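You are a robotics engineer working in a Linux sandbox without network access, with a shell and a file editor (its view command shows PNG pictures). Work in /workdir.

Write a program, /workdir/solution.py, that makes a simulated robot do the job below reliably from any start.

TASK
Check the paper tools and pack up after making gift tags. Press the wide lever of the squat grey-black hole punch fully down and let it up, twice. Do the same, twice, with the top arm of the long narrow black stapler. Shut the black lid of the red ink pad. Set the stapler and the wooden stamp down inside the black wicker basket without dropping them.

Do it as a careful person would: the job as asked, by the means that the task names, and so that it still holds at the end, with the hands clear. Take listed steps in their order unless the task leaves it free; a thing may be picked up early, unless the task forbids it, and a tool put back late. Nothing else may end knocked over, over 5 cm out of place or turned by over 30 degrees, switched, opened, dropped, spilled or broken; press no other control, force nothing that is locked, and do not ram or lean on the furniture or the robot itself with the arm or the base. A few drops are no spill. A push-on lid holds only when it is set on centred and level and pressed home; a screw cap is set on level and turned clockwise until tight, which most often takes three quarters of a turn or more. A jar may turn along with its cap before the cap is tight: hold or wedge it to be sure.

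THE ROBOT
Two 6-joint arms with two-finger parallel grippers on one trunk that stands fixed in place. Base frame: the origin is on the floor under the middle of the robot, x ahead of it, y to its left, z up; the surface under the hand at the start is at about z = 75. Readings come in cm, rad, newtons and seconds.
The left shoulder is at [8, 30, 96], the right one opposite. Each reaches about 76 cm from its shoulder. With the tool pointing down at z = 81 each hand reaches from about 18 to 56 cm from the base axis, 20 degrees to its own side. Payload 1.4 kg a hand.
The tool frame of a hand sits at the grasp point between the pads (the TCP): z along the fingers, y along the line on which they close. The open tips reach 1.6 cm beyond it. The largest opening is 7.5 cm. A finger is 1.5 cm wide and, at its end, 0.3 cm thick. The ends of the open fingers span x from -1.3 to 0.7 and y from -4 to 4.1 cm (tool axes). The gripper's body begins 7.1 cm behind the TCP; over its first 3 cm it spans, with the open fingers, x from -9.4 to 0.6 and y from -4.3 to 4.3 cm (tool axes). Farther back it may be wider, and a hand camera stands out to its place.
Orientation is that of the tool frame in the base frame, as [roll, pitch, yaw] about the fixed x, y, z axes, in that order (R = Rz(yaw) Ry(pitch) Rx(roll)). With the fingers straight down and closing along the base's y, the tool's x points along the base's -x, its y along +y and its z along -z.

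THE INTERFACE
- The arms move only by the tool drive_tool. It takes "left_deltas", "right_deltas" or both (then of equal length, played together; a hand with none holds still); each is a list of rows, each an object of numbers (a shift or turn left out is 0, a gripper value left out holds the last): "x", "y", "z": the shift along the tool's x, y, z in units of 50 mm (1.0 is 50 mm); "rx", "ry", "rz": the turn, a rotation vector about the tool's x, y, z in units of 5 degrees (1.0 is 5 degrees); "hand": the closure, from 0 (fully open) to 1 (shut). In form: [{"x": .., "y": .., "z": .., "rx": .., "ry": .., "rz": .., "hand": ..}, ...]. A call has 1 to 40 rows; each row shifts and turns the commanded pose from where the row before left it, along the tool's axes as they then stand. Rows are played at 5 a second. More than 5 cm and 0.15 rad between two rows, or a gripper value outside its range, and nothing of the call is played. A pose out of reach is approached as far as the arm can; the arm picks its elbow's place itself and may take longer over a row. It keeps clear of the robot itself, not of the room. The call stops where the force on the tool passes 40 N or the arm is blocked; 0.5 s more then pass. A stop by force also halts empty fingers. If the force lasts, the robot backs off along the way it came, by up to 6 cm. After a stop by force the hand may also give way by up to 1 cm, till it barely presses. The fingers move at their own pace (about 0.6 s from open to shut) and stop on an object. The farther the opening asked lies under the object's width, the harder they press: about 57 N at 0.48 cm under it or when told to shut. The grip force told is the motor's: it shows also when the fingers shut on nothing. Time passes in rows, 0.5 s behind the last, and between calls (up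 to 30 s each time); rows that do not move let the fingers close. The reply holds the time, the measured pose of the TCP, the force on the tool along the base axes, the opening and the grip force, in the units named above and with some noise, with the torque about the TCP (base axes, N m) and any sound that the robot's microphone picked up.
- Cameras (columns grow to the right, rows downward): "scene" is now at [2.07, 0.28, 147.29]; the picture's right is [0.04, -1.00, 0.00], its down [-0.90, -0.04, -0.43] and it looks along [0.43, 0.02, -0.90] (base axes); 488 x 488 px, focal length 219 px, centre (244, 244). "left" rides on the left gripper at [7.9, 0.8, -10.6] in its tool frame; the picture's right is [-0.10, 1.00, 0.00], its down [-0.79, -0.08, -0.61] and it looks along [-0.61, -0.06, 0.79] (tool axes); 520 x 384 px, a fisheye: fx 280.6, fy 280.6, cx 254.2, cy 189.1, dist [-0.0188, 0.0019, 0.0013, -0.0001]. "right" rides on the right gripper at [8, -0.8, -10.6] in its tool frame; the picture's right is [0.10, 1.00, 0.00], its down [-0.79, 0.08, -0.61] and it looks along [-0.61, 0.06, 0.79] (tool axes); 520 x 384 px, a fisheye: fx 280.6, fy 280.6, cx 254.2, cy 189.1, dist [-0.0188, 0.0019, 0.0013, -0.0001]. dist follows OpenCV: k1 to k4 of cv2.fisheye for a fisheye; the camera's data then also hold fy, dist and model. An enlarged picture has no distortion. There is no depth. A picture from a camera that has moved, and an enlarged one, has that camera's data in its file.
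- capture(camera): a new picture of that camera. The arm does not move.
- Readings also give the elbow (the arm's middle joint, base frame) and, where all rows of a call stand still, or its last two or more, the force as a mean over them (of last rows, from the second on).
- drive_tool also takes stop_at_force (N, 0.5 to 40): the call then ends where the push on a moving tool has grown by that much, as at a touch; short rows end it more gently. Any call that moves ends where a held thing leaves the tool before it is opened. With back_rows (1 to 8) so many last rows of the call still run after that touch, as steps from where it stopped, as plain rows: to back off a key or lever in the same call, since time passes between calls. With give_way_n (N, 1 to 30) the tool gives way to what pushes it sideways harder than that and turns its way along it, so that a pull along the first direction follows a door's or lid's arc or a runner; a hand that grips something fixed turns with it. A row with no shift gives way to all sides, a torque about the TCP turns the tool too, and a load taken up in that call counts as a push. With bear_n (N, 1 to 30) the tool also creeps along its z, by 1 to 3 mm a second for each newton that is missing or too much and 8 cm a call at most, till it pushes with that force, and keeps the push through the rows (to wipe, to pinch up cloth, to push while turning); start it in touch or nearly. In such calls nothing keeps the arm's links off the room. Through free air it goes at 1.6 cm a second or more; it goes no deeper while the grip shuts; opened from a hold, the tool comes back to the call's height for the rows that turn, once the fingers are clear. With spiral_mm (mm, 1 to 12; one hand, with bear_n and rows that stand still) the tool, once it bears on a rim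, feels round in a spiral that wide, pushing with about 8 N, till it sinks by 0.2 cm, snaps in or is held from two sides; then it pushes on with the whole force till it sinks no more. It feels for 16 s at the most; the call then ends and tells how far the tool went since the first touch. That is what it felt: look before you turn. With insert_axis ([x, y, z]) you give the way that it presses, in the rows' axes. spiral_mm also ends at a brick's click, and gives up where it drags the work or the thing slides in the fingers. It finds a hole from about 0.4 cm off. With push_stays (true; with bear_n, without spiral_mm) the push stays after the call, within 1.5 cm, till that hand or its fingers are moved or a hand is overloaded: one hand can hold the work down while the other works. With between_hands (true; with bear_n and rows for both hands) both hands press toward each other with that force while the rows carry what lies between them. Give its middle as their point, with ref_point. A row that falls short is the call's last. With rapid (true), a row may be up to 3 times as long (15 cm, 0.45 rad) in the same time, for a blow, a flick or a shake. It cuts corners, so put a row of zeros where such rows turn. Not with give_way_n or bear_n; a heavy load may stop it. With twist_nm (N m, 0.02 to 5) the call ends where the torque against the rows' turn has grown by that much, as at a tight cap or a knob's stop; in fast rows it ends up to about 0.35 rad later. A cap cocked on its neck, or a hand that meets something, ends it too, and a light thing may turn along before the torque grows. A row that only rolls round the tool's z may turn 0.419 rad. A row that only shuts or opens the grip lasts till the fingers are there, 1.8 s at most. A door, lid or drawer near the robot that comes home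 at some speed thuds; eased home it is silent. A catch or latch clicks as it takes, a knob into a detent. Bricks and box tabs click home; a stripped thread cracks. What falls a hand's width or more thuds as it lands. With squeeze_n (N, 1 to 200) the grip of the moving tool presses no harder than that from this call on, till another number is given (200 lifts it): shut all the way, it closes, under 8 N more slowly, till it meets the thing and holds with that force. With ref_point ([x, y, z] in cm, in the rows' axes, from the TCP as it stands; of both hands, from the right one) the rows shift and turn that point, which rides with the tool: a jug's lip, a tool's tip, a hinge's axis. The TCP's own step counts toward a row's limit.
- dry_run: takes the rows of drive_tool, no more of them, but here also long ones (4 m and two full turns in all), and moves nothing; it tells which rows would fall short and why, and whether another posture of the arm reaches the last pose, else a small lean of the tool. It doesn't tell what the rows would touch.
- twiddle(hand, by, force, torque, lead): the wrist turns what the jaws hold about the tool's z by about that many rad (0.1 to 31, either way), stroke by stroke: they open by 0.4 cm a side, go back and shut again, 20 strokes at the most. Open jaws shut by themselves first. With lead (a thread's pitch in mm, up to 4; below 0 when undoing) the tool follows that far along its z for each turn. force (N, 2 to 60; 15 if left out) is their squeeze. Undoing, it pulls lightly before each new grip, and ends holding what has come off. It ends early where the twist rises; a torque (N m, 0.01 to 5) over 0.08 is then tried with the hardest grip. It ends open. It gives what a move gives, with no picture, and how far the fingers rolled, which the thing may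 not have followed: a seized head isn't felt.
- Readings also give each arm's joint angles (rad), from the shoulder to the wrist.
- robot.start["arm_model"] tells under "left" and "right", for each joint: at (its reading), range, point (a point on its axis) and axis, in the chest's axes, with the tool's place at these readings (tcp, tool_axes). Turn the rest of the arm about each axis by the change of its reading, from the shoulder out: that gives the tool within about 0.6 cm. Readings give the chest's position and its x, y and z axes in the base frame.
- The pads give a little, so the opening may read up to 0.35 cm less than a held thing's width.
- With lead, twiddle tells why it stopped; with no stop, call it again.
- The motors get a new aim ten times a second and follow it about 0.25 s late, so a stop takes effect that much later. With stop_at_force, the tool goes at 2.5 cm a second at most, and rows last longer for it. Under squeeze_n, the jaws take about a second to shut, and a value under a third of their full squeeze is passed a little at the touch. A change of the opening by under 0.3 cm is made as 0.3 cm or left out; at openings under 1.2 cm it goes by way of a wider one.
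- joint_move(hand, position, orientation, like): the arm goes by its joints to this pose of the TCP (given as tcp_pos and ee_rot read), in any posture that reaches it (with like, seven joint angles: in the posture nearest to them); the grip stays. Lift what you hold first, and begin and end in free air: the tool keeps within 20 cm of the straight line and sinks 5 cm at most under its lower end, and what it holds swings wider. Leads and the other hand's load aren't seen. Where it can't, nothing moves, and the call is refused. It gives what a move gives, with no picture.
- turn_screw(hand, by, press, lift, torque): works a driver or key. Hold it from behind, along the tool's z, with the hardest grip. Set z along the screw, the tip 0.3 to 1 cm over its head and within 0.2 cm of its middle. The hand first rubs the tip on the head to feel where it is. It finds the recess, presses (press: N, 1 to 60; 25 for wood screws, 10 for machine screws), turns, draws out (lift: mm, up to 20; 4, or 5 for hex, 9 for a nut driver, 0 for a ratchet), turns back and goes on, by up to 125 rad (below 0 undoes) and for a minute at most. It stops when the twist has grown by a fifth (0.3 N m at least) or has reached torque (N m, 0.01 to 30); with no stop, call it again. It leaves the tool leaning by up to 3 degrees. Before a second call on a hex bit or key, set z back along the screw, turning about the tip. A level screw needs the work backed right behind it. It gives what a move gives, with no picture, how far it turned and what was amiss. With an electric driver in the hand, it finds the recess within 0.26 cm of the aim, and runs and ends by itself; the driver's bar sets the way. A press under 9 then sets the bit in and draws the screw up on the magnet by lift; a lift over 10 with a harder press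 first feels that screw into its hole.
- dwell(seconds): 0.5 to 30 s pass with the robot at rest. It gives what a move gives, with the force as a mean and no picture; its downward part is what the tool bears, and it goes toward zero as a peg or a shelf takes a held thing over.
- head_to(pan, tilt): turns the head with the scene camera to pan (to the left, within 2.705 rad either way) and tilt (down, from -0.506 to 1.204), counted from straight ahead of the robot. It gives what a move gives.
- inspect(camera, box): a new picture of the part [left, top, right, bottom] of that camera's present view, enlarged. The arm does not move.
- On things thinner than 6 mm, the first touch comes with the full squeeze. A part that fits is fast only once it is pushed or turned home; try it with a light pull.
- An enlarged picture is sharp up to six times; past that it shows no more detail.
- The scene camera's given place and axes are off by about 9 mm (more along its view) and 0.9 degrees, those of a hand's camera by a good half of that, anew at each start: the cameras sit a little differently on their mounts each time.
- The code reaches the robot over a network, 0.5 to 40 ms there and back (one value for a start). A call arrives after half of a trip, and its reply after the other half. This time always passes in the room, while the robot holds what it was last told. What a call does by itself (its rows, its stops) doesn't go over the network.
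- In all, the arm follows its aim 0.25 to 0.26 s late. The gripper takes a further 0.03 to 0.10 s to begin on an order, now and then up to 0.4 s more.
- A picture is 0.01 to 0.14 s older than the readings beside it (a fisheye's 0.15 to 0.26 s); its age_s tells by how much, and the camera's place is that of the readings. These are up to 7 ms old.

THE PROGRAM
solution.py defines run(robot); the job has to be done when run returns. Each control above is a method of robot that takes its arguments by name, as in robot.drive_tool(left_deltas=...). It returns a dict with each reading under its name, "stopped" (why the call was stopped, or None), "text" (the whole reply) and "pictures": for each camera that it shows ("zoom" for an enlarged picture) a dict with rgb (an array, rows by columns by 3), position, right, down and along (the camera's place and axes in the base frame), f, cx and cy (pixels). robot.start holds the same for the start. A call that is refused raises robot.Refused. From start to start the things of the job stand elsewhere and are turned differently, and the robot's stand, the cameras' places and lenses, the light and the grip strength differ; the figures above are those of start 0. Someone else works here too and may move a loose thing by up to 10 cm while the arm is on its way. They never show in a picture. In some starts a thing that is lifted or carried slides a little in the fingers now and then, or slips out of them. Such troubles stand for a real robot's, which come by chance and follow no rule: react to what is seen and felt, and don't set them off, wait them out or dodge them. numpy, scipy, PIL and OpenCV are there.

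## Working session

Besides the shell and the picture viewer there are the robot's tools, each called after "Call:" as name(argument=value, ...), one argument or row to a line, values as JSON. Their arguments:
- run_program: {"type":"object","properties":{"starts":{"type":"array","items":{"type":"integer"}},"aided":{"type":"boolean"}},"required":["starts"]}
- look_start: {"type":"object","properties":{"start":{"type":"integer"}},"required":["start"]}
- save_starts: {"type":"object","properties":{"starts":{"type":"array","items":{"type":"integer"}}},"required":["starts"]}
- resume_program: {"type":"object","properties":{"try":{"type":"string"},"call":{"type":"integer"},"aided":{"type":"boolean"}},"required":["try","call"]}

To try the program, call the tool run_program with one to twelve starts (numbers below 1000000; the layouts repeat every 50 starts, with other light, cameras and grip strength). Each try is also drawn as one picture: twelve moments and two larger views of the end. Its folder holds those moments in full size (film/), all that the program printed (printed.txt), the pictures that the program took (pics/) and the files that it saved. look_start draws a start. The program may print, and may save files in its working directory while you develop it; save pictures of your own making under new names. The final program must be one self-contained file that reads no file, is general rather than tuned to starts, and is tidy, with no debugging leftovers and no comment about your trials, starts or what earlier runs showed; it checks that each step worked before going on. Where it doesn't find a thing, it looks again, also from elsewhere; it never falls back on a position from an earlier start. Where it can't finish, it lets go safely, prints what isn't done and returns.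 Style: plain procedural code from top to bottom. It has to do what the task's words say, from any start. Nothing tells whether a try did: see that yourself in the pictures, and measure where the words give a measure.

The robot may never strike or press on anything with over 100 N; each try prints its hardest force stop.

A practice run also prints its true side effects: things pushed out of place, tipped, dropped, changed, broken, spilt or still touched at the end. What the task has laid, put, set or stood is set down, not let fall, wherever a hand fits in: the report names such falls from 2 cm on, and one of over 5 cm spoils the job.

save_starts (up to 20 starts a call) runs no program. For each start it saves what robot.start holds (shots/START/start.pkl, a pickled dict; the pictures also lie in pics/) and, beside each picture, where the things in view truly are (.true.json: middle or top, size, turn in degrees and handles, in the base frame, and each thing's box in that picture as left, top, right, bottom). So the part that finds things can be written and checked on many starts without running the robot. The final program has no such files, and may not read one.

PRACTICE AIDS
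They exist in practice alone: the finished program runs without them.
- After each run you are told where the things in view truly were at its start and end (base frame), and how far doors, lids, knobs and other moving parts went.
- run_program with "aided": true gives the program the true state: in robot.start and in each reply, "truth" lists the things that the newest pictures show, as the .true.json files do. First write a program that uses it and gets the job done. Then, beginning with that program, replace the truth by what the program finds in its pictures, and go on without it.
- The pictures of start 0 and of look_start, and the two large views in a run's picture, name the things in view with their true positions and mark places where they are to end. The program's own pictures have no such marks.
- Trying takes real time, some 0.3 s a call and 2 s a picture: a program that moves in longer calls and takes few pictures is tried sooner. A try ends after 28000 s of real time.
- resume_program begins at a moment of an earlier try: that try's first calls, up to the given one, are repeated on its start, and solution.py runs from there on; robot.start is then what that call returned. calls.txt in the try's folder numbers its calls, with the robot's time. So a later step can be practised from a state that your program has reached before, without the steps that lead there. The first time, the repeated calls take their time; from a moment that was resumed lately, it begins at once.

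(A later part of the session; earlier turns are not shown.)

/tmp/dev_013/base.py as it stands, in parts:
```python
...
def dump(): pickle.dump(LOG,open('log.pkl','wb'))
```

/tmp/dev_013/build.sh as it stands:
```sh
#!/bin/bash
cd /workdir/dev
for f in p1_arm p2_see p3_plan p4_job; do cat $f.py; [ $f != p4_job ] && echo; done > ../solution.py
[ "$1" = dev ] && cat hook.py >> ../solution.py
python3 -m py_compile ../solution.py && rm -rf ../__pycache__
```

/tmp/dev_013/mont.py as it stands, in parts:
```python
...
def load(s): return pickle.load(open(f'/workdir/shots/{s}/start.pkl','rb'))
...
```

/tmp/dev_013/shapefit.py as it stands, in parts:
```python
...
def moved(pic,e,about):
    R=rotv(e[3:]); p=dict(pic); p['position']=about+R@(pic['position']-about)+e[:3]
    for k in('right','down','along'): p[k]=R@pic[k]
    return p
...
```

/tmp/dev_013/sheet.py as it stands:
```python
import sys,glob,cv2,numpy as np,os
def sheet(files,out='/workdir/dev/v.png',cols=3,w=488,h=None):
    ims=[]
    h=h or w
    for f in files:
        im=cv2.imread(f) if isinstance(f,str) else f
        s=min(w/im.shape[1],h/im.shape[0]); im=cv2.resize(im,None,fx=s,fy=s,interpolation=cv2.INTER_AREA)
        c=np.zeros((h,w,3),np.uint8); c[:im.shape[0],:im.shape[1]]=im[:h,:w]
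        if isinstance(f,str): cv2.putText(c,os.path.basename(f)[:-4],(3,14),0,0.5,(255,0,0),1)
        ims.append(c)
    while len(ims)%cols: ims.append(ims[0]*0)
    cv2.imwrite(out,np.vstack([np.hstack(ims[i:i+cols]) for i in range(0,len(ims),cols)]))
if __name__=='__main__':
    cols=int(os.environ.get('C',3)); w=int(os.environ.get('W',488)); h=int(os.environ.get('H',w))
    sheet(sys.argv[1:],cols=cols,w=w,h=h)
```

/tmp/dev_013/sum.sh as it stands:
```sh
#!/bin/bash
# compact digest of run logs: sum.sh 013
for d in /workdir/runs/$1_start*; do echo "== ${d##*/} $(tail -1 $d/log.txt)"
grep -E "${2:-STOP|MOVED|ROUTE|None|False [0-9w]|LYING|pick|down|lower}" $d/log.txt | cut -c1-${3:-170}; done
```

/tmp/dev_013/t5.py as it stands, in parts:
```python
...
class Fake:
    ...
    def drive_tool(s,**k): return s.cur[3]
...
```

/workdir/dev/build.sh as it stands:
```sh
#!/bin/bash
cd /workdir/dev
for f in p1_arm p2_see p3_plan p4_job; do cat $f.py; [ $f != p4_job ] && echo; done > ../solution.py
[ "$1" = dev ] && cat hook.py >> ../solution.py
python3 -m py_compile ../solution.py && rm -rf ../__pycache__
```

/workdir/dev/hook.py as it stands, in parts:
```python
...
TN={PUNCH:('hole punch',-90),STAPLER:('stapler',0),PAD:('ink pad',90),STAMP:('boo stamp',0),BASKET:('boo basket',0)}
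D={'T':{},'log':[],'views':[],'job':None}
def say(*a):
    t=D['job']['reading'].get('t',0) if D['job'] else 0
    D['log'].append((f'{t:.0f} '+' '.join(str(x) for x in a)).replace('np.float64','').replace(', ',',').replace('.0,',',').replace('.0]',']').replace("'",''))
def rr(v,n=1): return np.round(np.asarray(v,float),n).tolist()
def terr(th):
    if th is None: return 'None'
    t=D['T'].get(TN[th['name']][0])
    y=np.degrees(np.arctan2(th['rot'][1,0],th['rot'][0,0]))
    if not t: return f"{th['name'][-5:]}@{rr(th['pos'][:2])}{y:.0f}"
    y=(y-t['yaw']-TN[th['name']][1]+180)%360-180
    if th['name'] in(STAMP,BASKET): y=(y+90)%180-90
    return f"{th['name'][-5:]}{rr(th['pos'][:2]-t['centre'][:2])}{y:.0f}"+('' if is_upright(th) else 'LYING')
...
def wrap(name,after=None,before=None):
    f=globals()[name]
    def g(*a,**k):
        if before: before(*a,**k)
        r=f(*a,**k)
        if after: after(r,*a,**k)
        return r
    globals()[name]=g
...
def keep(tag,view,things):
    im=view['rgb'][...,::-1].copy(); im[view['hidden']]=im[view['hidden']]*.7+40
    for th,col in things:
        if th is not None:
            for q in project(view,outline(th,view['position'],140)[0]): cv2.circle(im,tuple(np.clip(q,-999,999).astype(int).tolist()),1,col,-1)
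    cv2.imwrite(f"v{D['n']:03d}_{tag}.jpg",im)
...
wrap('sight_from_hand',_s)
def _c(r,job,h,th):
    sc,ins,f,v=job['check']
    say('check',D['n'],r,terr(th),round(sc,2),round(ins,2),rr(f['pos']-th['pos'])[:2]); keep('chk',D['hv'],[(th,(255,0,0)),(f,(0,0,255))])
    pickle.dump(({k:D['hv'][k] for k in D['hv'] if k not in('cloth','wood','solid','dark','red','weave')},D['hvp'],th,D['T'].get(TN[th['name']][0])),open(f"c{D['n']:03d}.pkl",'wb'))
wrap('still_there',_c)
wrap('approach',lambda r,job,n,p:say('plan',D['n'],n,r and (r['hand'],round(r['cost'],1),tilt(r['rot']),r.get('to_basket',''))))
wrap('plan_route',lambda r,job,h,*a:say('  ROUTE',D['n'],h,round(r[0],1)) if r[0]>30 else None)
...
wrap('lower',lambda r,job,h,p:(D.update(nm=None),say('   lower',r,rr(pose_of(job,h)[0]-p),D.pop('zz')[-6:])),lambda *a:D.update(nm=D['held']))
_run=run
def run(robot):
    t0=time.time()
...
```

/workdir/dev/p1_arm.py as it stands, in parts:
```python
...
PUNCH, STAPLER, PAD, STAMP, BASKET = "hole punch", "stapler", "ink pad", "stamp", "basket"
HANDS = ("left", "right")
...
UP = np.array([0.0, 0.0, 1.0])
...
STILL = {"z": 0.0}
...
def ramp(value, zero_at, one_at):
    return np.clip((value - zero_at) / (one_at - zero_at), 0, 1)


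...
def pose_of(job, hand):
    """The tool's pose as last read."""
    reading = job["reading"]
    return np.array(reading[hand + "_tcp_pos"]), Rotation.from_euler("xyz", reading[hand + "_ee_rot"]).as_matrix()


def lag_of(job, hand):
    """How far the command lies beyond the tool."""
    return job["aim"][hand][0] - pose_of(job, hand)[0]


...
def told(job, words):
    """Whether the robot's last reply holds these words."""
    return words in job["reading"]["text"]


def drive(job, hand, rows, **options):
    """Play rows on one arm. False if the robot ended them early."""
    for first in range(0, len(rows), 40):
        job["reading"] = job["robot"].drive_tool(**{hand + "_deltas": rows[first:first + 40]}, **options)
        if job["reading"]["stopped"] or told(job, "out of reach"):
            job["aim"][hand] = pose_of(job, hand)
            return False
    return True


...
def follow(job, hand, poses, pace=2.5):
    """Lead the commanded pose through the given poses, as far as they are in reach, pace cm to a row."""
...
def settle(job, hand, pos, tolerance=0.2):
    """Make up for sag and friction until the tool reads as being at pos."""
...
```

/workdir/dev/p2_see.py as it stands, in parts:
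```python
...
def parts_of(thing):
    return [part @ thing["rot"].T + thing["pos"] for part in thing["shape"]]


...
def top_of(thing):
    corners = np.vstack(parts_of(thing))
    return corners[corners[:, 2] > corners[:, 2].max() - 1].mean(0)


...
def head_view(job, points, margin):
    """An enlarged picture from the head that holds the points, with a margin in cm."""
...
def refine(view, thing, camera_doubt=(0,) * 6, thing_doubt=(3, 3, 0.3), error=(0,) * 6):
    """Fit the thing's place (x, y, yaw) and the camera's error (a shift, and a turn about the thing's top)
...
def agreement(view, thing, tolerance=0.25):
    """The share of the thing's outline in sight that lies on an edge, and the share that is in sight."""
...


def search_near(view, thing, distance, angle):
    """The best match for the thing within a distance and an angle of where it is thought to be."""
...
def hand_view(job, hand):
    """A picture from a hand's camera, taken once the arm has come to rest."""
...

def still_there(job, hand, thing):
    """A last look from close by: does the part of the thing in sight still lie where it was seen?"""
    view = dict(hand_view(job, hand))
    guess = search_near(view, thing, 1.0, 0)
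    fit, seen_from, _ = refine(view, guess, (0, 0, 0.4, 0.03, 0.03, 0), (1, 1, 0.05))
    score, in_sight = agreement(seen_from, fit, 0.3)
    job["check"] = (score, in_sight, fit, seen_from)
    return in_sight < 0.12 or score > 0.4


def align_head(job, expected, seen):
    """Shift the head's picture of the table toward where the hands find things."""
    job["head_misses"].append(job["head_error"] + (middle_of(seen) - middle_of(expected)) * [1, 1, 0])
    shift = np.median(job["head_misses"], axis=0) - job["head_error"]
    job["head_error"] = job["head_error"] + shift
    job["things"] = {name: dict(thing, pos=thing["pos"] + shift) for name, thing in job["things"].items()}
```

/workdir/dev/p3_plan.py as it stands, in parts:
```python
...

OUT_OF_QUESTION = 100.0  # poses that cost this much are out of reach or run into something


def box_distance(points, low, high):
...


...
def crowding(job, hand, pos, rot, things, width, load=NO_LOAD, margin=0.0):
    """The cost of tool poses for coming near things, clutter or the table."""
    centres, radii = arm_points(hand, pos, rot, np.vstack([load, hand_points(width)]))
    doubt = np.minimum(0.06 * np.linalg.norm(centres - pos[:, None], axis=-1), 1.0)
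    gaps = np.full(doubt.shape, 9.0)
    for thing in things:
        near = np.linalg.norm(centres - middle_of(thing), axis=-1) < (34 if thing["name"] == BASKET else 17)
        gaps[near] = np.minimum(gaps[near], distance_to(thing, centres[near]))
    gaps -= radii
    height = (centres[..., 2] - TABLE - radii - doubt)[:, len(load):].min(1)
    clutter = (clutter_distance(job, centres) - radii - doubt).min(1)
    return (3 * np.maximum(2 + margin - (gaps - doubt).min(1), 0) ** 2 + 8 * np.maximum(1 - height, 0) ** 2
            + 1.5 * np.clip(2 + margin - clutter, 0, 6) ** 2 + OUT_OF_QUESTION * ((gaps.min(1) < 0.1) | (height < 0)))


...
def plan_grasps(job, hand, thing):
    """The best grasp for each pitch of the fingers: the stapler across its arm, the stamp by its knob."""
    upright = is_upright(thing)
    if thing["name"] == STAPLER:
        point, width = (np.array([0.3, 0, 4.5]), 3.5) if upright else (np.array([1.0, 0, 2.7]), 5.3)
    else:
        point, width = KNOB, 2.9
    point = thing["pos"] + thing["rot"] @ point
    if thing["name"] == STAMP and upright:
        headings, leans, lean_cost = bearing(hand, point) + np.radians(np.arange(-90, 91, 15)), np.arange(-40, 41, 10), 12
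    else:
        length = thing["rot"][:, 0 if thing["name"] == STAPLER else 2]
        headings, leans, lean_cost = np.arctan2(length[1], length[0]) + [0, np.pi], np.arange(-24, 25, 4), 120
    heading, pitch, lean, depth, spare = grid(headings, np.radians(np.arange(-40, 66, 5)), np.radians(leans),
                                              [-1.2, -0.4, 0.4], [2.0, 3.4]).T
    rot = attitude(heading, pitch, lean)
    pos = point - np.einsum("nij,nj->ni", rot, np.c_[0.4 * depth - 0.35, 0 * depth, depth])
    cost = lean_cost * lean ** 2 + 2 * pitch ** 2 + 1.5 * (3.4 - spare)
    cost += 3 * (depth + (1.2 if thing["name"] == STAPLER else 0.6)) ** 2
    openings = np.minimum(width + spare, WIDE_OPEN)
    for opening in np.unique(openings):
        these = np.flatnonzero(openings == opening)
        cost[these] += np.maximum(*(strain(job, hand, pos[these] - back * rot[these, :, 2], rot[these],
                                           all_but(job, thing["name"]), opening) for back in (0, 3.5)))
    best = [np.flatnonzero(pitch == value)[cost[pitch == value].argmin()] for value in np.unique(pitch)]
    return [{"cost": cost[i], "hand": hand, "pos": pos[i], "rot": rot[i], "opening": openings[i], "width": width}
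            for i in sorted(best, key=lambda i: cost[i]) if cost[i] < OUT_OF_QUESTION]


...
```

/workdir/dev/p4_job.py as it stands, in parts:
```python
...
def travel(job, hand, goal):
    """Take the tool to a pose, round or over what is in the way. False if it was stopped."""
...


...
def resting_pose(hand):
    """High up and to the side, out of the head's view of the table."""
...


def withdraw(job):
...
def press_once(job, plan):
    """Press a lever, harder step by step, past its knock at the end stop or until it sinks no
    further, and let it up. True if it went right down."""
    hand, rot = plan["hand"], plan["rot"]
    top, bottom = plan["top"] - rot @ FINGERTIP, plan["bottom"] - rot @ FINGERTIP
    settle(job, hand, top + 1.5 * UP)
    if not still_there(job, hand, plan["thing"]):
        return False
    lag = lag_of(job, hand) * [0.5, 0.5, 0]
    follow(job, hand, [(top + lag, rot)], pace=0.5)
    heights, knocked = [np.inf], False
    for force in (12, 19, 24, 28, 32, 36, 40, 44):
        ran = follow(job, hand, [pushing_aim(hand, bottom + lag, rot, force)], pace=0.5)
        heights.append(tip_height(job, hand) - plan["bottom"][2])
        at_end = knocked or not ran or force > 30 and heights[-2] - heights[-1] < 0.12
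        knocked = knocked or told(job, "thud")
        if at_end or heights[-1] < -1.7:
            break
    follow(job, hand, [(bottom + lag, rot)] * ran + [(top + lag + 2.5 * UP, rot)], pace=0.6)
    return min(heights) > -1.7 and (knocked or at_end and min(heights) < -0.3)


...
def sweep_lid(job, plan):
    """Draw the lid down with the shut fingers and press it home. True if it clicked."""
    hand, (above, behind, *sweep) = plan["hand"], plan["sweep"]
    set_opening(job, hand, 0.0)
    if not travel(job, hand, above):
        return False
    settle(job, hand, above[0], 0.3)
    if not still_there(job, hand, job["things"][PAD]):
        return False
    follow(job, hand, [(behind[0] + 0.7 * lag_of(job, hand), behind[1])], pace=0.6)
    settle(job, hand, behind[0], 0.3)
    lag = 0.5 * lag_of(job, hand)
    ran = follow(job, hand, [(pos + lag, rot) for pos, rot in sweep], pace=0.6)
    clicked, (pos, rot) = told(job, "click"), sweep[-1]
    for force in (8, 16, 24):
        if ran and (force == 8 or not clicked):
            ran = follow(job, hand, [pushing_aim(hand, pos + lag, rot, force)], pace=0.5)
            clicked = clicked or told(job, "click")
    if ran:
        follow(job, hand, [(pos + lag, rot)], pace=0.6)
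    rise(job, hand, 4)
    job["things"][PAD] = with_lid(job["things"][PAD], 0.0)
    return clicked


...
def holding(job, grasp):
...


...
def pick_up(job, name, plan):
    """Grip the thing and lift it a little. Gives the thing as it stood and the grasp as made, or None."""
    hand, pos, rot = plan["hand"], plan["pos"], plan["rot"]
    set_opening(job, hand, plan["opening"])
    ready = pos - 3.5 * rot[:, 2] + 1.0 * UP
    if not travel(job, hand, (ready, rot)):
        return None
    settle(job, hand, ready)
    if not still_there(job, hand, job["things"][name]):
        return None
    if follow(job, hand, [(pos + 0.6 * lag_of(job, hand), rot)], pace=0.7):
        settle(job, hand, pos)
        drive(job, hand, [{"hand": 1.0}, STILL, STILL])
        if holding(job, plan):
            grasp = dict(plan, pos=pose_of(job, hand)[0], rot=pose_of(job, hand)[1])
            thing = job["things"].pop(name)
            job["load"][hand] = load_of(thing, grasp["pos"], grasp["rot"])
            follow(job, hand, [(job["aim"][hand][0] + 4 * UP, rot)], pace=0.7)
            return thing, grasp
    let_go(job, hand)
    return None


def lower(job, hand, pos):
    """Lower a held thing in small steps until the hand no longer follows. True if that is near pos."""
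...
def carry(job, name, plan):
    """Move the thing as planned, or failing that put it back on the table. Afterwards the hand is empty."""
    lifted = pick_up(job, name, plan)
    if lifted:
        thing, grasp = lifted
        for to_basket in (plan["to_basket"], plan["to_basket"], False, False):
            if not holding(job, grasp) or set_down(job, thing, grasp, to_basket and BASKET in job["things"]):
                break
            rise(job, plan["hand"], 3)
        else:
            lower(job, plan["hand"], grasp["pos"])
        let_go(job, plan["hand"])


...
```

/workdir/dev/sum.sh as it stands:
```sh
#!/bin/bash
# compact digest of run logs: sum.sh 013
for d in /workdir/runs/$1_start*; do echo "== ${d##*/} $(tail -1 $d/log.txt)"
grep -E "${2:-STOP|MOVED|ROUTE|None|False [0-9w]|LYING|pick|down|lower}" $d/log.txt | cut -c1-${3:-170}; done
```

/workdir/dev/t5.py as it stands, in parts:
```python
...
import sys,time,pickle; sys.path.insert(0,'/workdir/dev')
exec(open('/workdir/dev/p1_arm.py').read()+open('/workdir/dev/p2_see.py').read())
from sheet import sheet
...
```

```bash
cd /workdir; python3 - <<'EOF'
def sub(p,a,b,c=1):
    s=open(p).read(); assert s.count(a)>=1,(p,a); open(p,'w').write(s.replace(a,b) if c==0 else s.replace(a,b,c))
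p='dev/p2_see.py'; s=open(p).read()
a=s.index('def still_there'); b=s.index('def align_head')
s=s[:a]+'''def last_look(job, hand, thing):
    """From close by: how far the thing lies from where it was seen, or None if it has been moved."""
    view, fits = hand_view(job, hand), []
    for distance in (1.0, 8.0):
        guess = search_near(view, thing, distance, 0)
        fit, seen_from, error = refine(view, guess, (0, 0, 0.4, 0.03, 0.03, 0), (1, 1, 0.05))
        score, in_sight = agreement(seen_from, fit, 0.3)
        fits.append((score * ramp(in_sight, 0.1, 0.35), top_of(fit) - error[:3] - top_of(thing)))
    score, shift = max(fits, key=lambda fit: fit[0])
    return shift * ramp(score, 0.5, 1.0) if score > 0.45 and np.linalg.norm(shift) < 1.6 else None


'''+s[b:]
open(p,'w').write(s)
sub('dev/p1_arm.py','''        job["reading"] = job["robot"].drive_tool(**{hand + "_deltas": rows[first:first + 40]}, **options)
        if job["reading"]["stopped"] or told(job, "out of reach"):
''','''        try:
            job["reading"] = job["robot"].drive_tool(**{hand + "_deltas": rows[first:first + 40]})
            ended = job["reading"]["stopped"] or told(job, "out of reach")
        except job["robot"].Refused:
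            ended = True
        if ended:
''')
sub('dev/p1_arm.py','def drive(job, hand, rows, **options):\n    """Play rows on one arm. False if the robot ended them early."""','def drive(job, hand, rows):\n    """Play rows on one arm. False if the robot refused them or ended them early."""')
sub('dev/p3_plan.py','''OUT_OF_QUESTION = 100.0  # poses that cost this much are out of reach or run into something
''','''OUT_OF_QUESTION = 100.0  # poses that cost this much are out of reach or run into something
OWN_BODY = np.array([[[-40, -60, 0], [16.5, 60, 87]], [[-5, -38, 0], [13, 38, 100]]])  # the stand and the shoulders
''')
sub('dev/p3_plan.py','''    """The cost of tool poses for coming near things, clutter or the table."""''','''    """The cost of tool poses for coming near things, clutter, the table or the robot's body."""''')
sub('dev/p3_plan.py','''    gaps = np.full(doubt.shape, 9.0)
''','''    gaps = np.min([box_distance(centres, low, high) for low, high in OWN_BODY], 0)
''')
sub('dev/p3_plan.py','''    cost = lean_cost * lean ** 2 + 2 * pitch ** 2 + 1.5 * (3.4 - spare)
''','''    as_now = ramp((rot * job["aim"][hand][1]).sum((1, 2)), 2.75, 2.9)
    cost = lean_cost * lean ** 2 + 2 * pitch ** 2 + 1.5 * (3.4 - spare) + 1.5 * (1 - as_now)
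''')
p='dev/p4_job.py'
sub(p,'if not still_there(job, hand, plan["thing"]):','if last_look(job, hand, plan["thing"]) is None:')
sub(p,'if not still_there(job, hand, job["things"][PAD]):','if last_look(job, hand, job["things"][PAD]) is None:')
sub(p,'''    if not still_there(job, hand, job["things"][name]):
        return None
    if follow(job, hand, [(pos + 0.6 * lag_of(job, hand), rot)], pace=0.7):
        settle(job, hand, pos)
        drive(job, hand, [{"hand": 1.0}, STILL, STILL])
        if holding(job, plan):
            grasp = dict(plan, pos=pose_of(job, hand)[0], rot=pose_of(job, hand)[1])
            thing = job["things"].pop(name)
''','''    shift = last_look(job, hand, job["things"][name])
    if shift is None:
        return None
    if follow(job, hand, [(pos + shift + 0.6 * lag_of(job, hand), rot)], pace=0.7):
        settle(job, hand, pos + shift)
        drive(job, hand, [{"hand": 1.0}, STILL, STILL])
        if holding(job, plan):
            grasp = dict(plan, pos=pose_of(job, hand)[0], rot=pose_of(job, hand)[1])
            thing = job["things"].pop(name)
            thing = dict(thing, pos=thing["pos"] + shift)
''')
sub(p,'''        else:
            lower(job, plan["hand"], grasp["pos"])
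''','''        else:
            travel(job, plan["hand"], (grasp["pos"] + 3 * UP, grasp["rot"]))
            lower(job, plan["hand"], grasp["pos"])
''')
p='dev/hook.py'; s=open(p).read()
a=s.index('def _c('); b=s.index("wrap('approach'")
s=s[:a]+'''def _c(r,job,h,th):
    say('check',D['n'],r is not None,terr(th),r is not None and rr(r)); keep('chk',D['hv'],[(th,(255,0,0))])
    pickle.dump(({k:D['hv'][k] for k in D['hv'] if k not in('cloth','wood','solid','dark','red','weave')},D['hvp'],th,D['T'].get(TN[th['name']][0])),open(f"c{D['n']:03d}.pkl",'wb'))
wrap('last_look',_c)
'''+s[b:]
open(p,'w').write(s)
EOF
dev/build.sh dev; python3 - <<'EOF'
import sys,glob; sys.path.insert(0,'/workdir/dev')
from sheet import sheet
import cv2
ims=[]
for s in (10,13,25,9):
    f=sorted(glob.glob(f'/workdir/runs/017_start{s}/pics/*_zoom.png'))
    big=[x for x in f if __import__('json').load(open(x.replace('.png','.json')))['f']<520]
    im=cv2.imread(big[-2]); ims.append(im[70:310,20:300])
    ims[-1]=cv2.resize(ims[-1],None,fx=1.43,fy=1.43)
sheet(ims,cols=4,w=400,h=343)
EOF
```

```text
(no output)
```

View /workdir/dev/v.png

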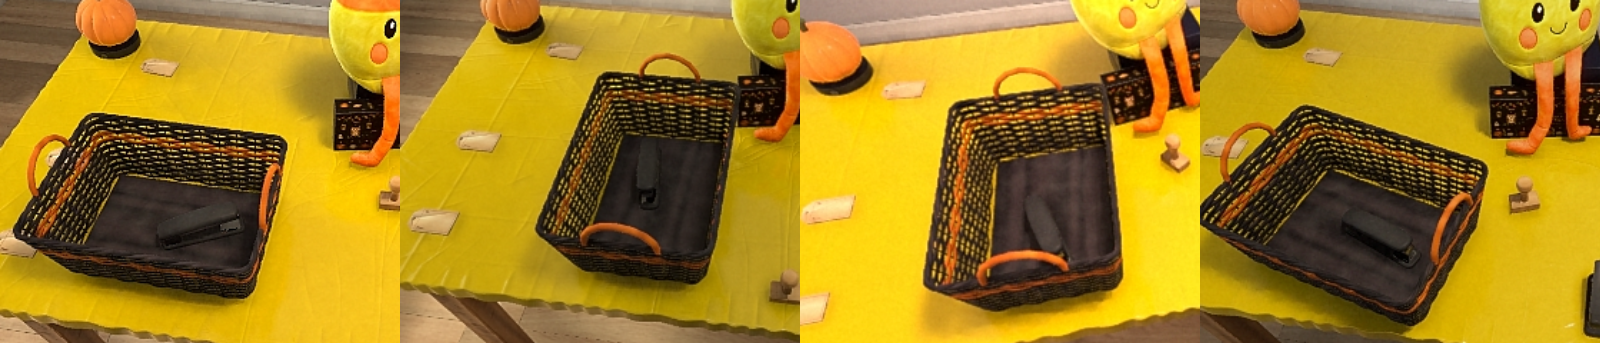

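```bash
cd /workdir; python3 - <<'EOF'
p='dev/hook.py'; s=open(p).read()
s=s.replace("_run=run\n",'''def strip(v): return {k:v[k] for k in v if k not in('cloth','wood','solid','dark','red','weave')}
def _pk(r,job,n):
    if r:
        th=job['things'][n]; h=max(HANDS,key=lambda h:np.linalg.norm(pose_of(job,h)[0]-resting_pose(h)[0]))
        hv=strip(hand_view(job,h)); hp=pose_of(job,h); withdraw(job)
        v=strip(head_view(job,np.vstack(parts_of(th)),7.0))
        pickle.dump((hv,hp,v,dict(job['things']),dict(D['T'])),open(f"b{D['n']:03d}_{n}.pkl",'wb'))
wrap('pack',_pk)
_run=run
''')
open(p,'w').write(s)
EOF
dev/build.sh dev
```

```text
(no output)
```

Call:
run_program(
  starts=[0,2,4,6,54,62,27,29],
  aided=true,
)

```text
start 0: the program ran to its end; ended at 447 s after 211 calls; force stops 0; side effects: none; picture: runs/020_start0/film.png
truly, at the start (base frame, cm): hole punch lever middle [38.0, -20.0, 80.8], turned to -0.0 degrees (shut 0.0, open 16.0); stapler arm middle [48.2, -5.5, 79.1], turned to -0.0 degrees (shut 0.0, open 9.0); ink pad lid middle [56.9, -24.0, 79.4], turned to 100.0 degrees (shut 0.0, open 180.0); stapler middle [48.2, -5.6, 76.6], turned 90.0 degrees; boo basket middle [50.0, 20.0, 84.6], turned 0.0 degrees; boo stamp middle [56.4, -4.0, 78.6], turned -75.0 degrees; hole punch middle [37.0, -20.0, 76.9], turned 90.0 degrees; ink pad middle [52.0, -24.0, 75.7], turned -90.0 degrees; pouch of peanut butter cups middle [65.5, -42.5, 84.7], turned -112.0 degrees; wooden gift tag middle [40.0, 60.0, 75.2], turned -90.0 degrees; wooden gift tag middle [60.0, 60.0, 75.2], turned -90.0 degrees; tumbler lid middle [63.5, -61.5, 92.0], turned -80.0 degrees; halloween tumbler middle [63.5, -61.5, 83.6], turned -80.0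 degrees; bath bomb box flap middle [77.3, -17.2, 80.3], turned to 0.0 degrees (shut 0.0, open 150.0); black bath bomb box middle [74.8, -4.8, 80.4], turned -79.0 degrees; straw middle [55.8, -70.0, 75.4], turned -87.0 degrees
truly, at the end (base frame, cm): hole punch lever middle [38.0, -20.0, 80.8], turned to -0.0 degrees (shut 0.0, open 16.0); stapler arm middle [54.8, 22.3, 79.7], turned to -0.0 degrees (shut 0.0, open 9.0); ink pad lid middle [51.9, -24.0, 76.7], turned to -0.0 degrees (shut 0.0, open 180.0); stapler middle [54.6, 22.3, 77.2], turned 15.0 degrees; boo basket middle [50.1, 20.0, 84.6], turned 0.0 degrees; boo stamp middle [41.9, 16.1, 79.2], turned -2.0 degrees; wooden gift tag middle [40.0, 60.0, 75.2], turned -90.0 degrees; tumbler lid middle [63.5, -61.5, 92.0], turned -80.0 degrees; hole punch middle [37.0, -20.0, 76.9], turned 90.0 degrees; halloween tumbler middle [63.5, -61.5, 83.6], turned -80.0 degrees; pouch of peanut butter cups middle [65.5, -42.5, 84.7], turned -112.0 degrees; wooden gift tag middle [60.0, 60.0, 75.2], turned -90.0 degrees; ink pad middle [51.9, -24.0, 75.7], turned -90.0 degrees; straw middle [55.8, -70.0, 75.4], turned -87.0 degrees
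truly, parts that move: hole punch lever turns from 0 (shut) to 16 (open) degrees: -0 at the start, -0 to 16 on the way, -0 at the end; stapler arm turns from 0 (shut) to 9 (open) degrees: -0 at the start, -0 to 9 on the way, -0 at the end; ink pad lid turns from 0 (shut) to 180 (open) degrees: 100 at the start, -0 to 100 on the way, -0 at the end; bath bomb box flap turns from 0 (shut) to 150 (open) degrees: 0 at the start, 0 to 0 on the way, 0 at the end
All done.

start 2: the program ran to its end; ended at 454 s after 212 calls; force stops 0; side effects: none; picture: runs/020_start2/film.png
truly, at the start (base frame, cm): hole punch lever middle [48.0, -20.0, 80.8], turned to -0.0 degrees (shut 0.0, open 16.0); stapler arm middle [47.2, -6.2, 79.1], turned to -0.0 degrees (shut 0.0, open 9.0); ink pad lid middle [66.9, -24.0, 79.4], turned to 100.0 degrees (shut 0.0, open 180.0); stapler middle [47.1, -6.2, 76.6], turned 3.0 degrees; boo basket middle [51.7, 26.8, 84.6], turned -75.0 degrees; boo stamp middle [66.3, -0.5, 78.6], turned 17.0 degrees; hole punch middle [47.0, -20.0, 76.9], turned 90.0 degrees; ink pad middle [62.0, -24.0, 75.7], turned -90.0 degrees; wooden gift tag middle [50.0, 60.0, 75.2], turned -90.0 degrees; pouch of peanut butter cups middle [75.5, -42.5, 84.7], turned -112.0 degrees; wooden gift tag middle [70.0, 60.0, 75.2], turned -90.0 degrees
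truly, at the end (base frame, cm): hole punch lever middle [48.0, -20.0, 80.8], turned to -0.0 degrees (shut 0.0, open 16.0); stapler arm middle [50.9, 23.3, 79.7], turned to -0.0 degrees (shut 0.0, open 9.0); ink pad lid middle [61.9, -24.0, 76.7], turned to -0.0 degrees (shut 0.0, open 180.0); stapler middle [50.9, 23.4, 77.2], turned -71.0 degrees; boo basket middle [51.7, 26.8, 84.6], turned -75.0 degrees; boo stamp middle [51.6, 35.7, 79.2], turned 152.0 degrees; wooden gift tag middle [50.0, 60.0, 75.2], turned -90.0 degrees; hole punch middle [47.0, -20.0, 76.9], turned 90.0 degrees
truly, parts that move: hole punch lever turns from 0 (shut) to 16 (open) degrees: -0 at the start, -0 to 16 on the way, -0 at the end; stapler arm turns from 0 (shut) to 9 (open) degrees: -0 at the start, -0 to 9 on the way, -0 at the end; ink pad lid turns from 0 (shut) to 180 (open) degrees: 100 at the start, -0 to 100 on the way, -0 at the end; bath bomb box flap turns from 0 (shut) to 150 (open) degrees: 0 at the start, 0 to 0 on the way, 0 at the end
All done.

start 4: the program ran to its end; ended at 494 s after 233 calls; force stops 0; side effects: none; picture: runs/020_start4/film.png
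truly, at the start (base frame, cm): hole punch lever middle [48.0, -15.0, 80.8], turned to -0.0 degrees (shut 0.0, open 16.0); stapler arm middle [50.0, -0.3, 79.1], turned to -0.0 degrees (shut 0.0, open 9.0); ink pad lid middle [66.9, -19.0, 79.4], turned to 100.0 degrees (shut 0.0, open 180.0); stapler middle [49.9, -0.2, 76.6], turned -66.0 degrees; boo basket middle [52.4, 25.9, 84.6], turned 5.0 degrees; boo stamp middle [71.2, 6.3, 78.6], turned -101.0 degrees; hole punch middle [47.0, -15.0, 76.9], turned 90.0 degrees; ink pad middle [62.0, -19.0, 75.7], turned -90.0 degrees; pouch of peanut butter cups middle [75.5, -37.5, 84.7], turned -112.0 degrees; wooden gift tag middle [50.0, 65.0, 75.2], turned -90.0 degrees; tumbler lid middle [73.5, -56.5, 92.0], turned -80.0 degrees; halloween tumbler middle [73.5, -56.5, 83.6], turned -80.0 degrees
truly, at the end (base frame, cm): hole punch lever middle [48.0, -15.0, 80.8], turned to -0.0 degrees (shut 0.0, open 16.0); stapler arm middle [56.2, 27.9, 79.7], turned to -0.0 degrees (shut 0.0, open 9.0); ink pad lid middle [62.0, -19.0, 76.7], turned to -0.0 degrees (shut 0.0, open 180.0); stapler middle [56.3, 28.0, 77.2], turned -171.0 degrees; boo basket middle [52.4, 25.9, 84.6], turned 5.0 degrees; boo stamp middle [44.6, 19.9, 79.2], turned -57.0 degrees; wooden gift tag middle [50.0, 65.0, 75.2], turned -90.0 degrees
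truly, parts that move: hole punch lever turns from 0 (shut) to 16 (open) degrees: -0 at the start, -0 to 16 on the way, -0 at the end; stapler arm turns from 0 (shut) to 9 (open) degrees: -0 at the start, -0 to 9 on the way, -0 at the end; ink pad lid turns from 0 (shut) to 180 (open) degrees: 100 at the start, -0 to 100 on the way, -0 at the end; bath bomb box flap turns from 0 (shut) to 150 (open) degrees: 0 at the start, 0 to 0 on the way, 0 at the end
All done.

start 6: the program ran to its end; ended at 417 s after 191 calls; force stops 0; side effects: none; picture: runs/020_start6/film.png
truly, at the start (base frame, cm): hole punch lever middle [48.0, -15.0, 80.8], turned to -0.0 degrees (shut 0.0, open 16.0); stapler arm middle [43.9, -1.0, 79.1], turned to -0.0 degrees (shut 0.0, open 9.0); ink pad lid middle [66.9, -19.0, 79.4], turned to 100.0 degrees (shut 0.0, open 180.0); stapler middle [43.8, -1.0, 76.6], turned 7.0 degrees; boo basket middle [53.7, 33.5, 84.6], turned -11.0 degrees; boo stamp middle [70.7, 0.0, 78.6], turned 180.0 degrees; hole punch middle [47.0, -15.0, 76.9], turned 90.0 degrees; ink pad middle [62.0, -19.0, 75.7], turned -90.0 degrees; pouch of peanut butter cups middle [75.5, -37.5, 84.7], turned -112.0 degrees; wooden gift tag middle [50.0, 65.0, 75.2], turned -90.0 degrees; tumbler lid middle [73.5, -56.5, 92.0], turned -80.0 degrees; halloween tumbler middle [73.5, -56.5, 83.6], turned -80.0 degrees
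truly, at the end (base frame, cm): hole punch lever middle [48.0, -15.0, 80.8], turned to -0.0 degrees (shut 0.0, open 16.0); stapler arm middle [58.3, 32.0, 79.7], turned to -0.0 degrees (shut 0.0, open 9.0); ink pad lid middle [61.9, -19.0, 76.7], turned to -0.0 degrees (shut 0.0, open 180.0); stapler middle [58.2, 32.1, 77.2], turned -23.0 degrees; boo basket middle [54.1, 33.5, 84.6], turned -11.0 degrees; boo stamp middle [45.8, 30.5, 79.2], turned -108.0 degrees; wooden gift tag middle [50.0, 65.0, 75.2], turned -90.0 degrees
truly, parts that move: hole punch lever turns from 0 (shut) to 16 (open) degrees: -0 at the start, -0 to 16 on the way, -0 at the end; stapler arm turns from 0 (shut) to 9 (open) degrees: -0 at the start, -0 to 9 on the way, -0 at the end; ink pad lid turns from 0 (shut) to 180 (open) degrees: 100 at the start, -0 to 100 on the way, -0 at the end; bath bomb box flap turns from 0 (shut) to 150 (open) degrees: 0 at the start, 0 to 0 on the way, 0 at the end
All done.

start 54: the program ran to its end; ended at 508 s after 251 calls; force stops 0; side effects: none; picture: runs/020_start54/film.png
truly, at the start (base frame, cm): hole punch lever middle [48.0, -15.0, 80.8], turned to -0.0 degrees (shut 0.0, open 16.0); stapler arm middle [50.0, -0.3, 79.1], turned to -0.0 degrees (shut 0.0, open 9.0); ink pad lid middle [66.9, -19.0, 79.4], turned to 100.0 degrees (shut 0.0, open 180.0); stapler middle [49.9, -0.2, 76.6], turned -66.0 degrees; boo basket middle [52.4, 25.9, 84.6], turned 5.0 degrees; boo stamp middle [71.2, 6.3, 78.6], turned -101.0 degrees; hole punch middle [47.0, -15.0, 76.9], turned 90.0 degrees; ink pad middle [62.0, -19.0, 75.7], turned -90.0 degrees; pouch of peanut butter cups middle [75.5, -37.5, 84.7], turned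 -112.0 degrees; wooden gift tag middle [50.0, 65.0, 75.2], turned -90.0 degrees; halloween tumbler middle [73.5, -56.5, 83.6], turned -80.0 degrees; tumbler lid middle [73.5, -56.5, 92.0], turned -80.0 degrees
truly, at the end (base frame, cm): hole punch lever middle [48.0, -15.0, 80.8], turned to -0.0 degrees (shut 0.0, open 16.0); stapler arm middle [56.8, 25.8, 79.7], turned to -0.0 degrees (shut 0.0, open 9.0); ink pad lid middle [61.8, -19.0, 76.7], turned to -0.0 degrees (shut 0.0, open 180.0); stapler middle [56.9, 25.9, 77.2], turned -171.0 degrees; boo basket middle [52.6, 25.9, 84.6], turned 5.0 degrees; boo stamp middle [42.8, 27.1, 79.2], turned 156.0 degrees; wooden gift tag middle [50.0, 65.0, 75.2], turned -90.0 degrees
truly, parts that move: hole punch lever turns from 0 (shut) to 16 (open) degrees: -0 at the start, -0 to 16 on the way, -0 at the end; stapler arm turns from 0 (shut) to 9 (open) degrees: -0 at the start, -0 to 9 on the way, -0 at the end; ink pad lid turns from 0 (shut) to 180 (open) degrees: 100 at the start, -0 to 100 on the way, -0 at the end; bath bomb box flap turns from 0 (shut) to 150 (open) degrees: 0 at the start, 0 to 0 on the way, 0 at the end
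All done.

start 62: the program ran to its end; ended at 316 s after 156 calls; force stops 0; side effects: none; picture: runs/020_start62/film.png
truly, at the start (base frame, cm): hole punch lever middle [43.0, -10.0, 80.8], turned to -0.0 degrees (shut 0.0, open 16.0); stapler arm middle [45.6, 4.9, 79.1], turned to -0.0 degrees (shut 0.0, open 9.0); ink pad lid middle [61.9, -14.0, 79.4], turned to 100.0 degrees (shut 0.0, open 180.0); stapler middle [45.6, 5.0, 76.6], turned -104.0 degrees; boo basket middle [55.0, 30.0, 84.6], turned 0.0 degrees; boo stamp middle [62.0, 10.4, 78.6], turned 133.0 degrees; hole punch middle [42.0, -10.0, 76.9], turned 90.0 degrees; ink pad middle [57.0, -14.0, 75.7], turned -90.0 degrees; pouch of peanut butter cups middle [70.5, -32.5, 84.7], turned -112.0 degrees; tumbler lid middle [68.5, -51.5, 92.0], turned -80.0 degrees; halloween tumbler middle [68.5, -51.5, 83.6], turned -80.0 degrees; straw middle [60.8, -60.0, 75.4], turned -87.0 degrees; wooden gift tag middle [45.0, 70.0, 75.2], turned -90.0 degrees
truly, at the end (base frame, cm): hole punch lever middle [43.0, -10.0, 80.8], turned to -0.0 degrees (shut 0.0, open 16.0); stapler arm middle [59.1, 29.9, 79.7], turned to -0.0 degrees (shut 0.0, open 9.0); ink pad lid middle [56.7, -14.1, 76.7], turned to -0.0 degrees (shut 0.0, open 180.0); stapler middle [59.3, 29.9, 77.2], turned -178.0 degrees; boo basket middle [55.0, 30.0, 84.6], turned 0.0 degrees; boo stamp middle [47.3, 35.9, 79.2], turned 179.0 degrees; wooden gift tag middle [45.0, 70.0, 75.2], turned -90.0 degrees; tumbler lid middle [68.5, -51.5, 92.0], turned -80.0 degrees; straw middle [60.8, -60.0, 75.4], turned -87.0 degrees; halloween tumbler middle [68.5, -51.5, 83.6], turned -80.0 degrees
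truly, parts that move: hole punch lever turns from 0 (shut) to 16 (open) degrees: -0 at the start, -0 to 16 on the way, -0 at the end; stapler arm turns from 0 (shut) to 9 (open) degrees: -0 at the start, -0 to 9 on the way, -0 at the end; ink pad lid turns from 0 (shut) to 180 (open) degrees: 100 at the start, -0 to 100 on the way, -0 at the end; bath bomb box flap turns from 0 (shut) to 150 (open) degrees: 0 at the start, 0 to 0 on the way, 0 at the end
All done.

start 27: the program ran to its end; ended at 297 s after 154 calls; force stops 0; side effects: none; picture: runs/020_start27/film.png
truly, at the start (base frame, cm): hole punch lever middle [38.0, -20.0, 80.8], turned to -0.0 degrees (shut 0.0, open 16.0); stapler arm middle [34.0, -7.2, 79.1], turned to -0.0 degrees (shut 0.0, open 9.0); ink pad lid middle [56.9, -24.0, 79.4], turned to 100.0 degrees (shut 0.0, open 180.0); stapler middle [33.9, -7.2, 76.6], turned 8.0 degrees; boo basket middle [42.9, 25.9, 84.6], turned 67.0 degrees; boo stamp middle [58.4, -4.1, 78.6], turned 53.0 degrees; hole punch middle [37.0, -20.0, 76.9], turned 90.0 degrees; ink pad middle [52.0, -24.0, 75.7], turned -90.0 degrees; pouch of peanut butter cups middle [65.5, -42.5, 84.7], turned -112.0 degrees; wooden gift tag middle [40.0, 60.0, 75.2], turned -90.0 degrees; wooden gift tag middle [60.0, 60.0, 75.2], turned -90.0 degrees; tumbler lid middle [63.5, -61.5, 92.0], turned -80.0 degrees; halloween tumbler middle [63.5, -61.5, 83.6], turned -80.0 degrees; black bath bomb box middle [74.8, -4.8, 80.4], turned -79.0 degrees; straw middle [55.8, -70.0, 75.4], turned -87.0 degrees
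truly, at the end (base frame, cm): hole punch lever middle [38.0, -20.0, 80.8], turned to -0.0 degrees (shut 0.0, open 16.0); stapler arm middle [42.7, 30.7, 79.7], turned to -0.0 degrees (shut 0.0, open 9.0); ink pad lid middle [51.9, -24.0, 76.7], turned to -0.0 degrees (shut 0.0, open 180.0); stapler middle [42.7, 30.6, 77.2], turned 68.0 degrees; boo basket middle [42.9, 25.9, 84.6], turned 67.0 degrees; boo stamp middle [39.9, 18.4, 79.2], turned -37.0 degrees; wooden gift tag middle [40.0, 60.0, 75.2], turned -90.0 degrees; tumbler lid middle [63.5, -61.5, 92.0], turned -80.0 degrees; hole punch middle [37.0, -20.0, 76.9], turned 90.0 degrees; halloween tumbler middle [63.5, -61.5, 83.6], turned -80.0 degrees; pouch of peanut butter cups middle [65.5, -42.5, 84.7], turned -112.0 degrees; wooden gift tag middle [60.0, 60.0, 75.2], turned -90.0 degrees; ink pad middle [51.9, -24.0, 75.7], turned -90.0 degrees; straw middle [55.8, -70.0, 75.4], turned -87.0 degrees
truly, parts that move: hole punch lever turns from 0 (shut) to 16 (open) degrees: -0 at the start, -0 to 16 on the way, -0 at the end; stapler arm turns from 0 (shut) to 9 (open) degrees: -0 at the start, -0 to 9 on the way, -0 at the end; ink pad lid turns from 0 (shut) to 180 (open) degrees: 100 at the start, -0 to 100 on the way, -0 at the end; bath bomb box flap turns from 0 (shut) to 150 (open) degrees: 0 at the start, 0 to 0 on the way, 0 at the end
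All done.

start 29: the program ran to its end; ended at 320 s after 168 calls; force stops 0; side effects: none; picture: runs/020_start29/film.png
truly, at the start (base frame, cm): hole punch lever middle [38.0, -20.0, 80.8], turned to -0.0 degrees (shut 0.0, open 16.0); stapler arm middle [46.6, -9.8, 79.1], turned to -0.0 degrees (shut 0.0, open 9.0); ink pad lid middle [56.9, -24.0, 79.4], turned to 100.0 degrees (shut 0.0, open 180.0); stapler middle [46.5, -9.8, 76.6], turned 10.0 degrees; boo basket middle [46.9, 30.8, 84.6], turned -91.0 degrees; boo stamp middle [59.3, -5.0, 78.6], turned 71.0 degrees; hole punch middle [37.0, -20.0, 76.9], turned 90.0 degrees; ink pad middle [52.0, -24.0, 75.7], turned -90.0 degrees; pouch of peanut butter cups middle [65.5, -42.5, 84.7], turned -112.0 degrees; wooden gift tag middle [40.0, 60.0, 75.2], turned -90.0 degrees; wooden gift tag middle [60.0, 60.0, 75.2], turned -90.0 degrees; tumbler lid middle [63.5, -61.5, 92.0], turned -80.0 degrees; halloween tumbler middle [63.5, -61.5, 83.6], turned -80.0 degrees; bath bomb box flap middle [77.3, -17.2, 80.3], turned to 0.0 degrees (shut 0.0, open 150.0); black bath bomb box middle [74.8, -4.8, 80.4], turned -79.0 degrees; straw middle [55.8, -70.0, 75.4], turned -87.0 degrees
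truly, at the end (base frame, cm): hole punch lever middle [38.0, -20.0, 80.8], turned to -0.0 degrees (shut 0.0, open 16.0); stapler arm middle [50.0, 35.2, 79.7], turned to -0.0 degrees (shut 0.0, open 9.0); ink pad lid middle [51.9, -24.0, 76.7], turned to -0.0 degrees (shut 0.0, open 180.0); stapler middle [50.0, 35.0, 77.2], turned 85.0 degrees; boo basket middle [47.1, 31.1, 84.6], turned -91.0 degrees; boo stamp middle [46.0, 20.3, 79.2], turned 29.0 degrees; wooden gift tag middle [40.0, 60.0, 75.2], turned -90.0 degrees; tumbler lid middle [63.5, -61.5, 92.0], turned -80.0 degrees; hole punch middle [37.0, -20.0, 76.9], turned 90.0 degrees; halloween tumbler middle [63.5, -61.5, 83.6], turned -80.0 degrees; pouch of peanut butter cups middle [65.5, -42.5, 84.7], turned -112.0 degrees; wooden gift tag middle [60.0, 60.0, 75.2], turned -90.0 degrees; ink pad middle [51.9, -24.0, 75.7], turned -90.0 degrees; straw middle [55.8, -70.0, 75.4], turned -87.0 degrees
truly, parts that move: hole punch lever turns from 0 (shut) to 16 (open) degrees: -0 at the start, -0 to 16 on the way, -0 at the end; stapler arm turns from 0 (shut) to 9 (open) degrees: -0 at the start, -0 to 9 on the way, -0 at the end; ink pad lid turns from 0 (shut) to 180 (open) degrees: 100 at the start, -0 to 100 on the way, -0 at the end; bath bomb box flap turns from 0 (shut) to 150 (open) degrees: 0 at the start, 0 to 0 on the way, 0 at the end
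All done.
```

```bash
cd /workdir; dev/sum.sh 020 'STOP|MOVED|ROUTE|REACH|(press|pick|down [0-9]+|check [0-9]+|lid [0-9]+|lower) False|pick|plan.*None' 150
```

```text
== 020_start0 447 end calls 211 wall 465
213 pick 112 stapler True w 3.47 [47.4,-6.1,78.2] 4
274 pick 136 stapler True w 3.44 [36.8,-4.5,78.5] 3
354 pick 170 stamp True w 2.66 [56.1,-4.2,81.4] 1
421 pick 196 stamp True w 2.74 [33.8,-4.2,81.2] 2
== 020_start2 454 end calls 212 wall 470
92   MOVED stapler [47.1,-6.2,76.6] 3.0 -> [53.1,-5.7,76.6] 2.0 tilt 0 call 55
94   MOVED stapler [53.1,-5.7,76.6] 2.0 -> [54.8,-5.6,76.6] 3.0 tilt 0 call 56
97 check 60 False apler[-7.5,0.2]1 False
97 press False 4.68 None up -0.0 -0.0
260 pick 134 stapler True w 3.47 [53.8,-4.7,77.6] 3
349 pick 166 stamp True w 2.77 [65.8,-0.6,80.4] 2
422 pick 197 stamp True w 2.77 [43.3,-4.3,80.7] 1
== 020_start27 297 end calls 154 wall 301
198 pick 108 stapler True w 3.47 [33.3,-6.4,78.4] 3
269 pick 140 stamp True w 2.64 [58,-3.8,80.2] 2
== 020_start29 320 end calls 168 wall 310
218 pick 121 stapler True w 3.38 [45.8,-8.7,78.6] 3
290 pick 153 stamp True w 2.72 [58.7,-4.5,80.3] 2
== 020_start4 494 end calls 233 wall 540
239 pick 124 stapler True w 3.49 [49.2,-0.6,78.6] 2
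302 pick 150 stapler True w 3.46 [47.3,0.2,78] 3
400   MOVED boo stamp [71.2,6.3,78.6] -101.0 -> [71.4,5.8,78.7] -102.0 tilt 1 call 190
404 pick 191 stamp True w 2.74 [70.6,6.2,79.8] 3
469 pick 217 stamp True w 2.66 [45.1,0,81.7] 1
== 020_start54 508 end calls 251 wall 546
249 pick 135 stapler True w 3.53 [49.5,-0.4,79.3] 4
316 pick 163 stapler True w 3.46 [47.5,0.4,78] 4
408   MOVED boo stamp [71.2,6.3,78.6] -101.0 -> [71.4,5.8,78.6] -103.0 tilt 0 call 207
412 pick 208 stamp True w 2.77 [70.6,6.2,79.5] 3
479 pick 236 stamp True w 2.71 [42.1,0.4,81] 2
== 020_start6 417 end calls 191 wall 436
224 pick 110 stapler True w 3.44 [42.9,-0.4,78.1] 4
317 pick 144 stamp True w 2.77 [70.2,0.4,79.7] 3
390 pick 176 stamp True w 2.77 [45.1,7.8,81.1] 3
== 020_start62 316 end calls 156 wall 316
217 pick 111 stapler True w 3.52 [44.7,5.7,78.3] 2
288 pick 142 stamp True w 2.64 [61.6,10.6,81.1] 1
```

```bash
cd /workdir; cat > /tmp/a.py <<'EOF'
exec(open('/workdir/dev/t14.py').read().split("if __name__=='__main__':\n    only")[0])
import pickle
A=[];B=[];C=[];Dd=[]
def gmap(rgb):
    im=cv2.GaussianBlur(rgb.astype(np.float32),(0,0),1.5); R,G,Bl=np.moveaxis(im,-1,0)
    return np.dstack([np.clip(128+1200*(G-(R+Bl)/2)/(G+10),0,255)]*3).astype(np.uint8)
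for f in sorted(glob.glob('/workdir/runs/020*/b*_stapler.pkl'))[:8:2]+[]:
    hv,hp,v,things,T=pickle.load(open(f,'rb'))
    A.append(np.clip(v['rgb'][...,::-1]*2.,0,255).astype(np.uint8)); B.append(gmap(v['rgb'])); C.append(np.clip(hv['rgb'][...,::-1]*2.,0,255).astype(np.uint8)); Dd.append(gmap(hv['rgb']))
sheet(sum([[a,b,c,d] for a,b,c,d in zip(A,B,C,Dd)],[]),cols=8,w=220,h=220)
EOF
python3 /tmp/a.py
```

```text
(no output)
```

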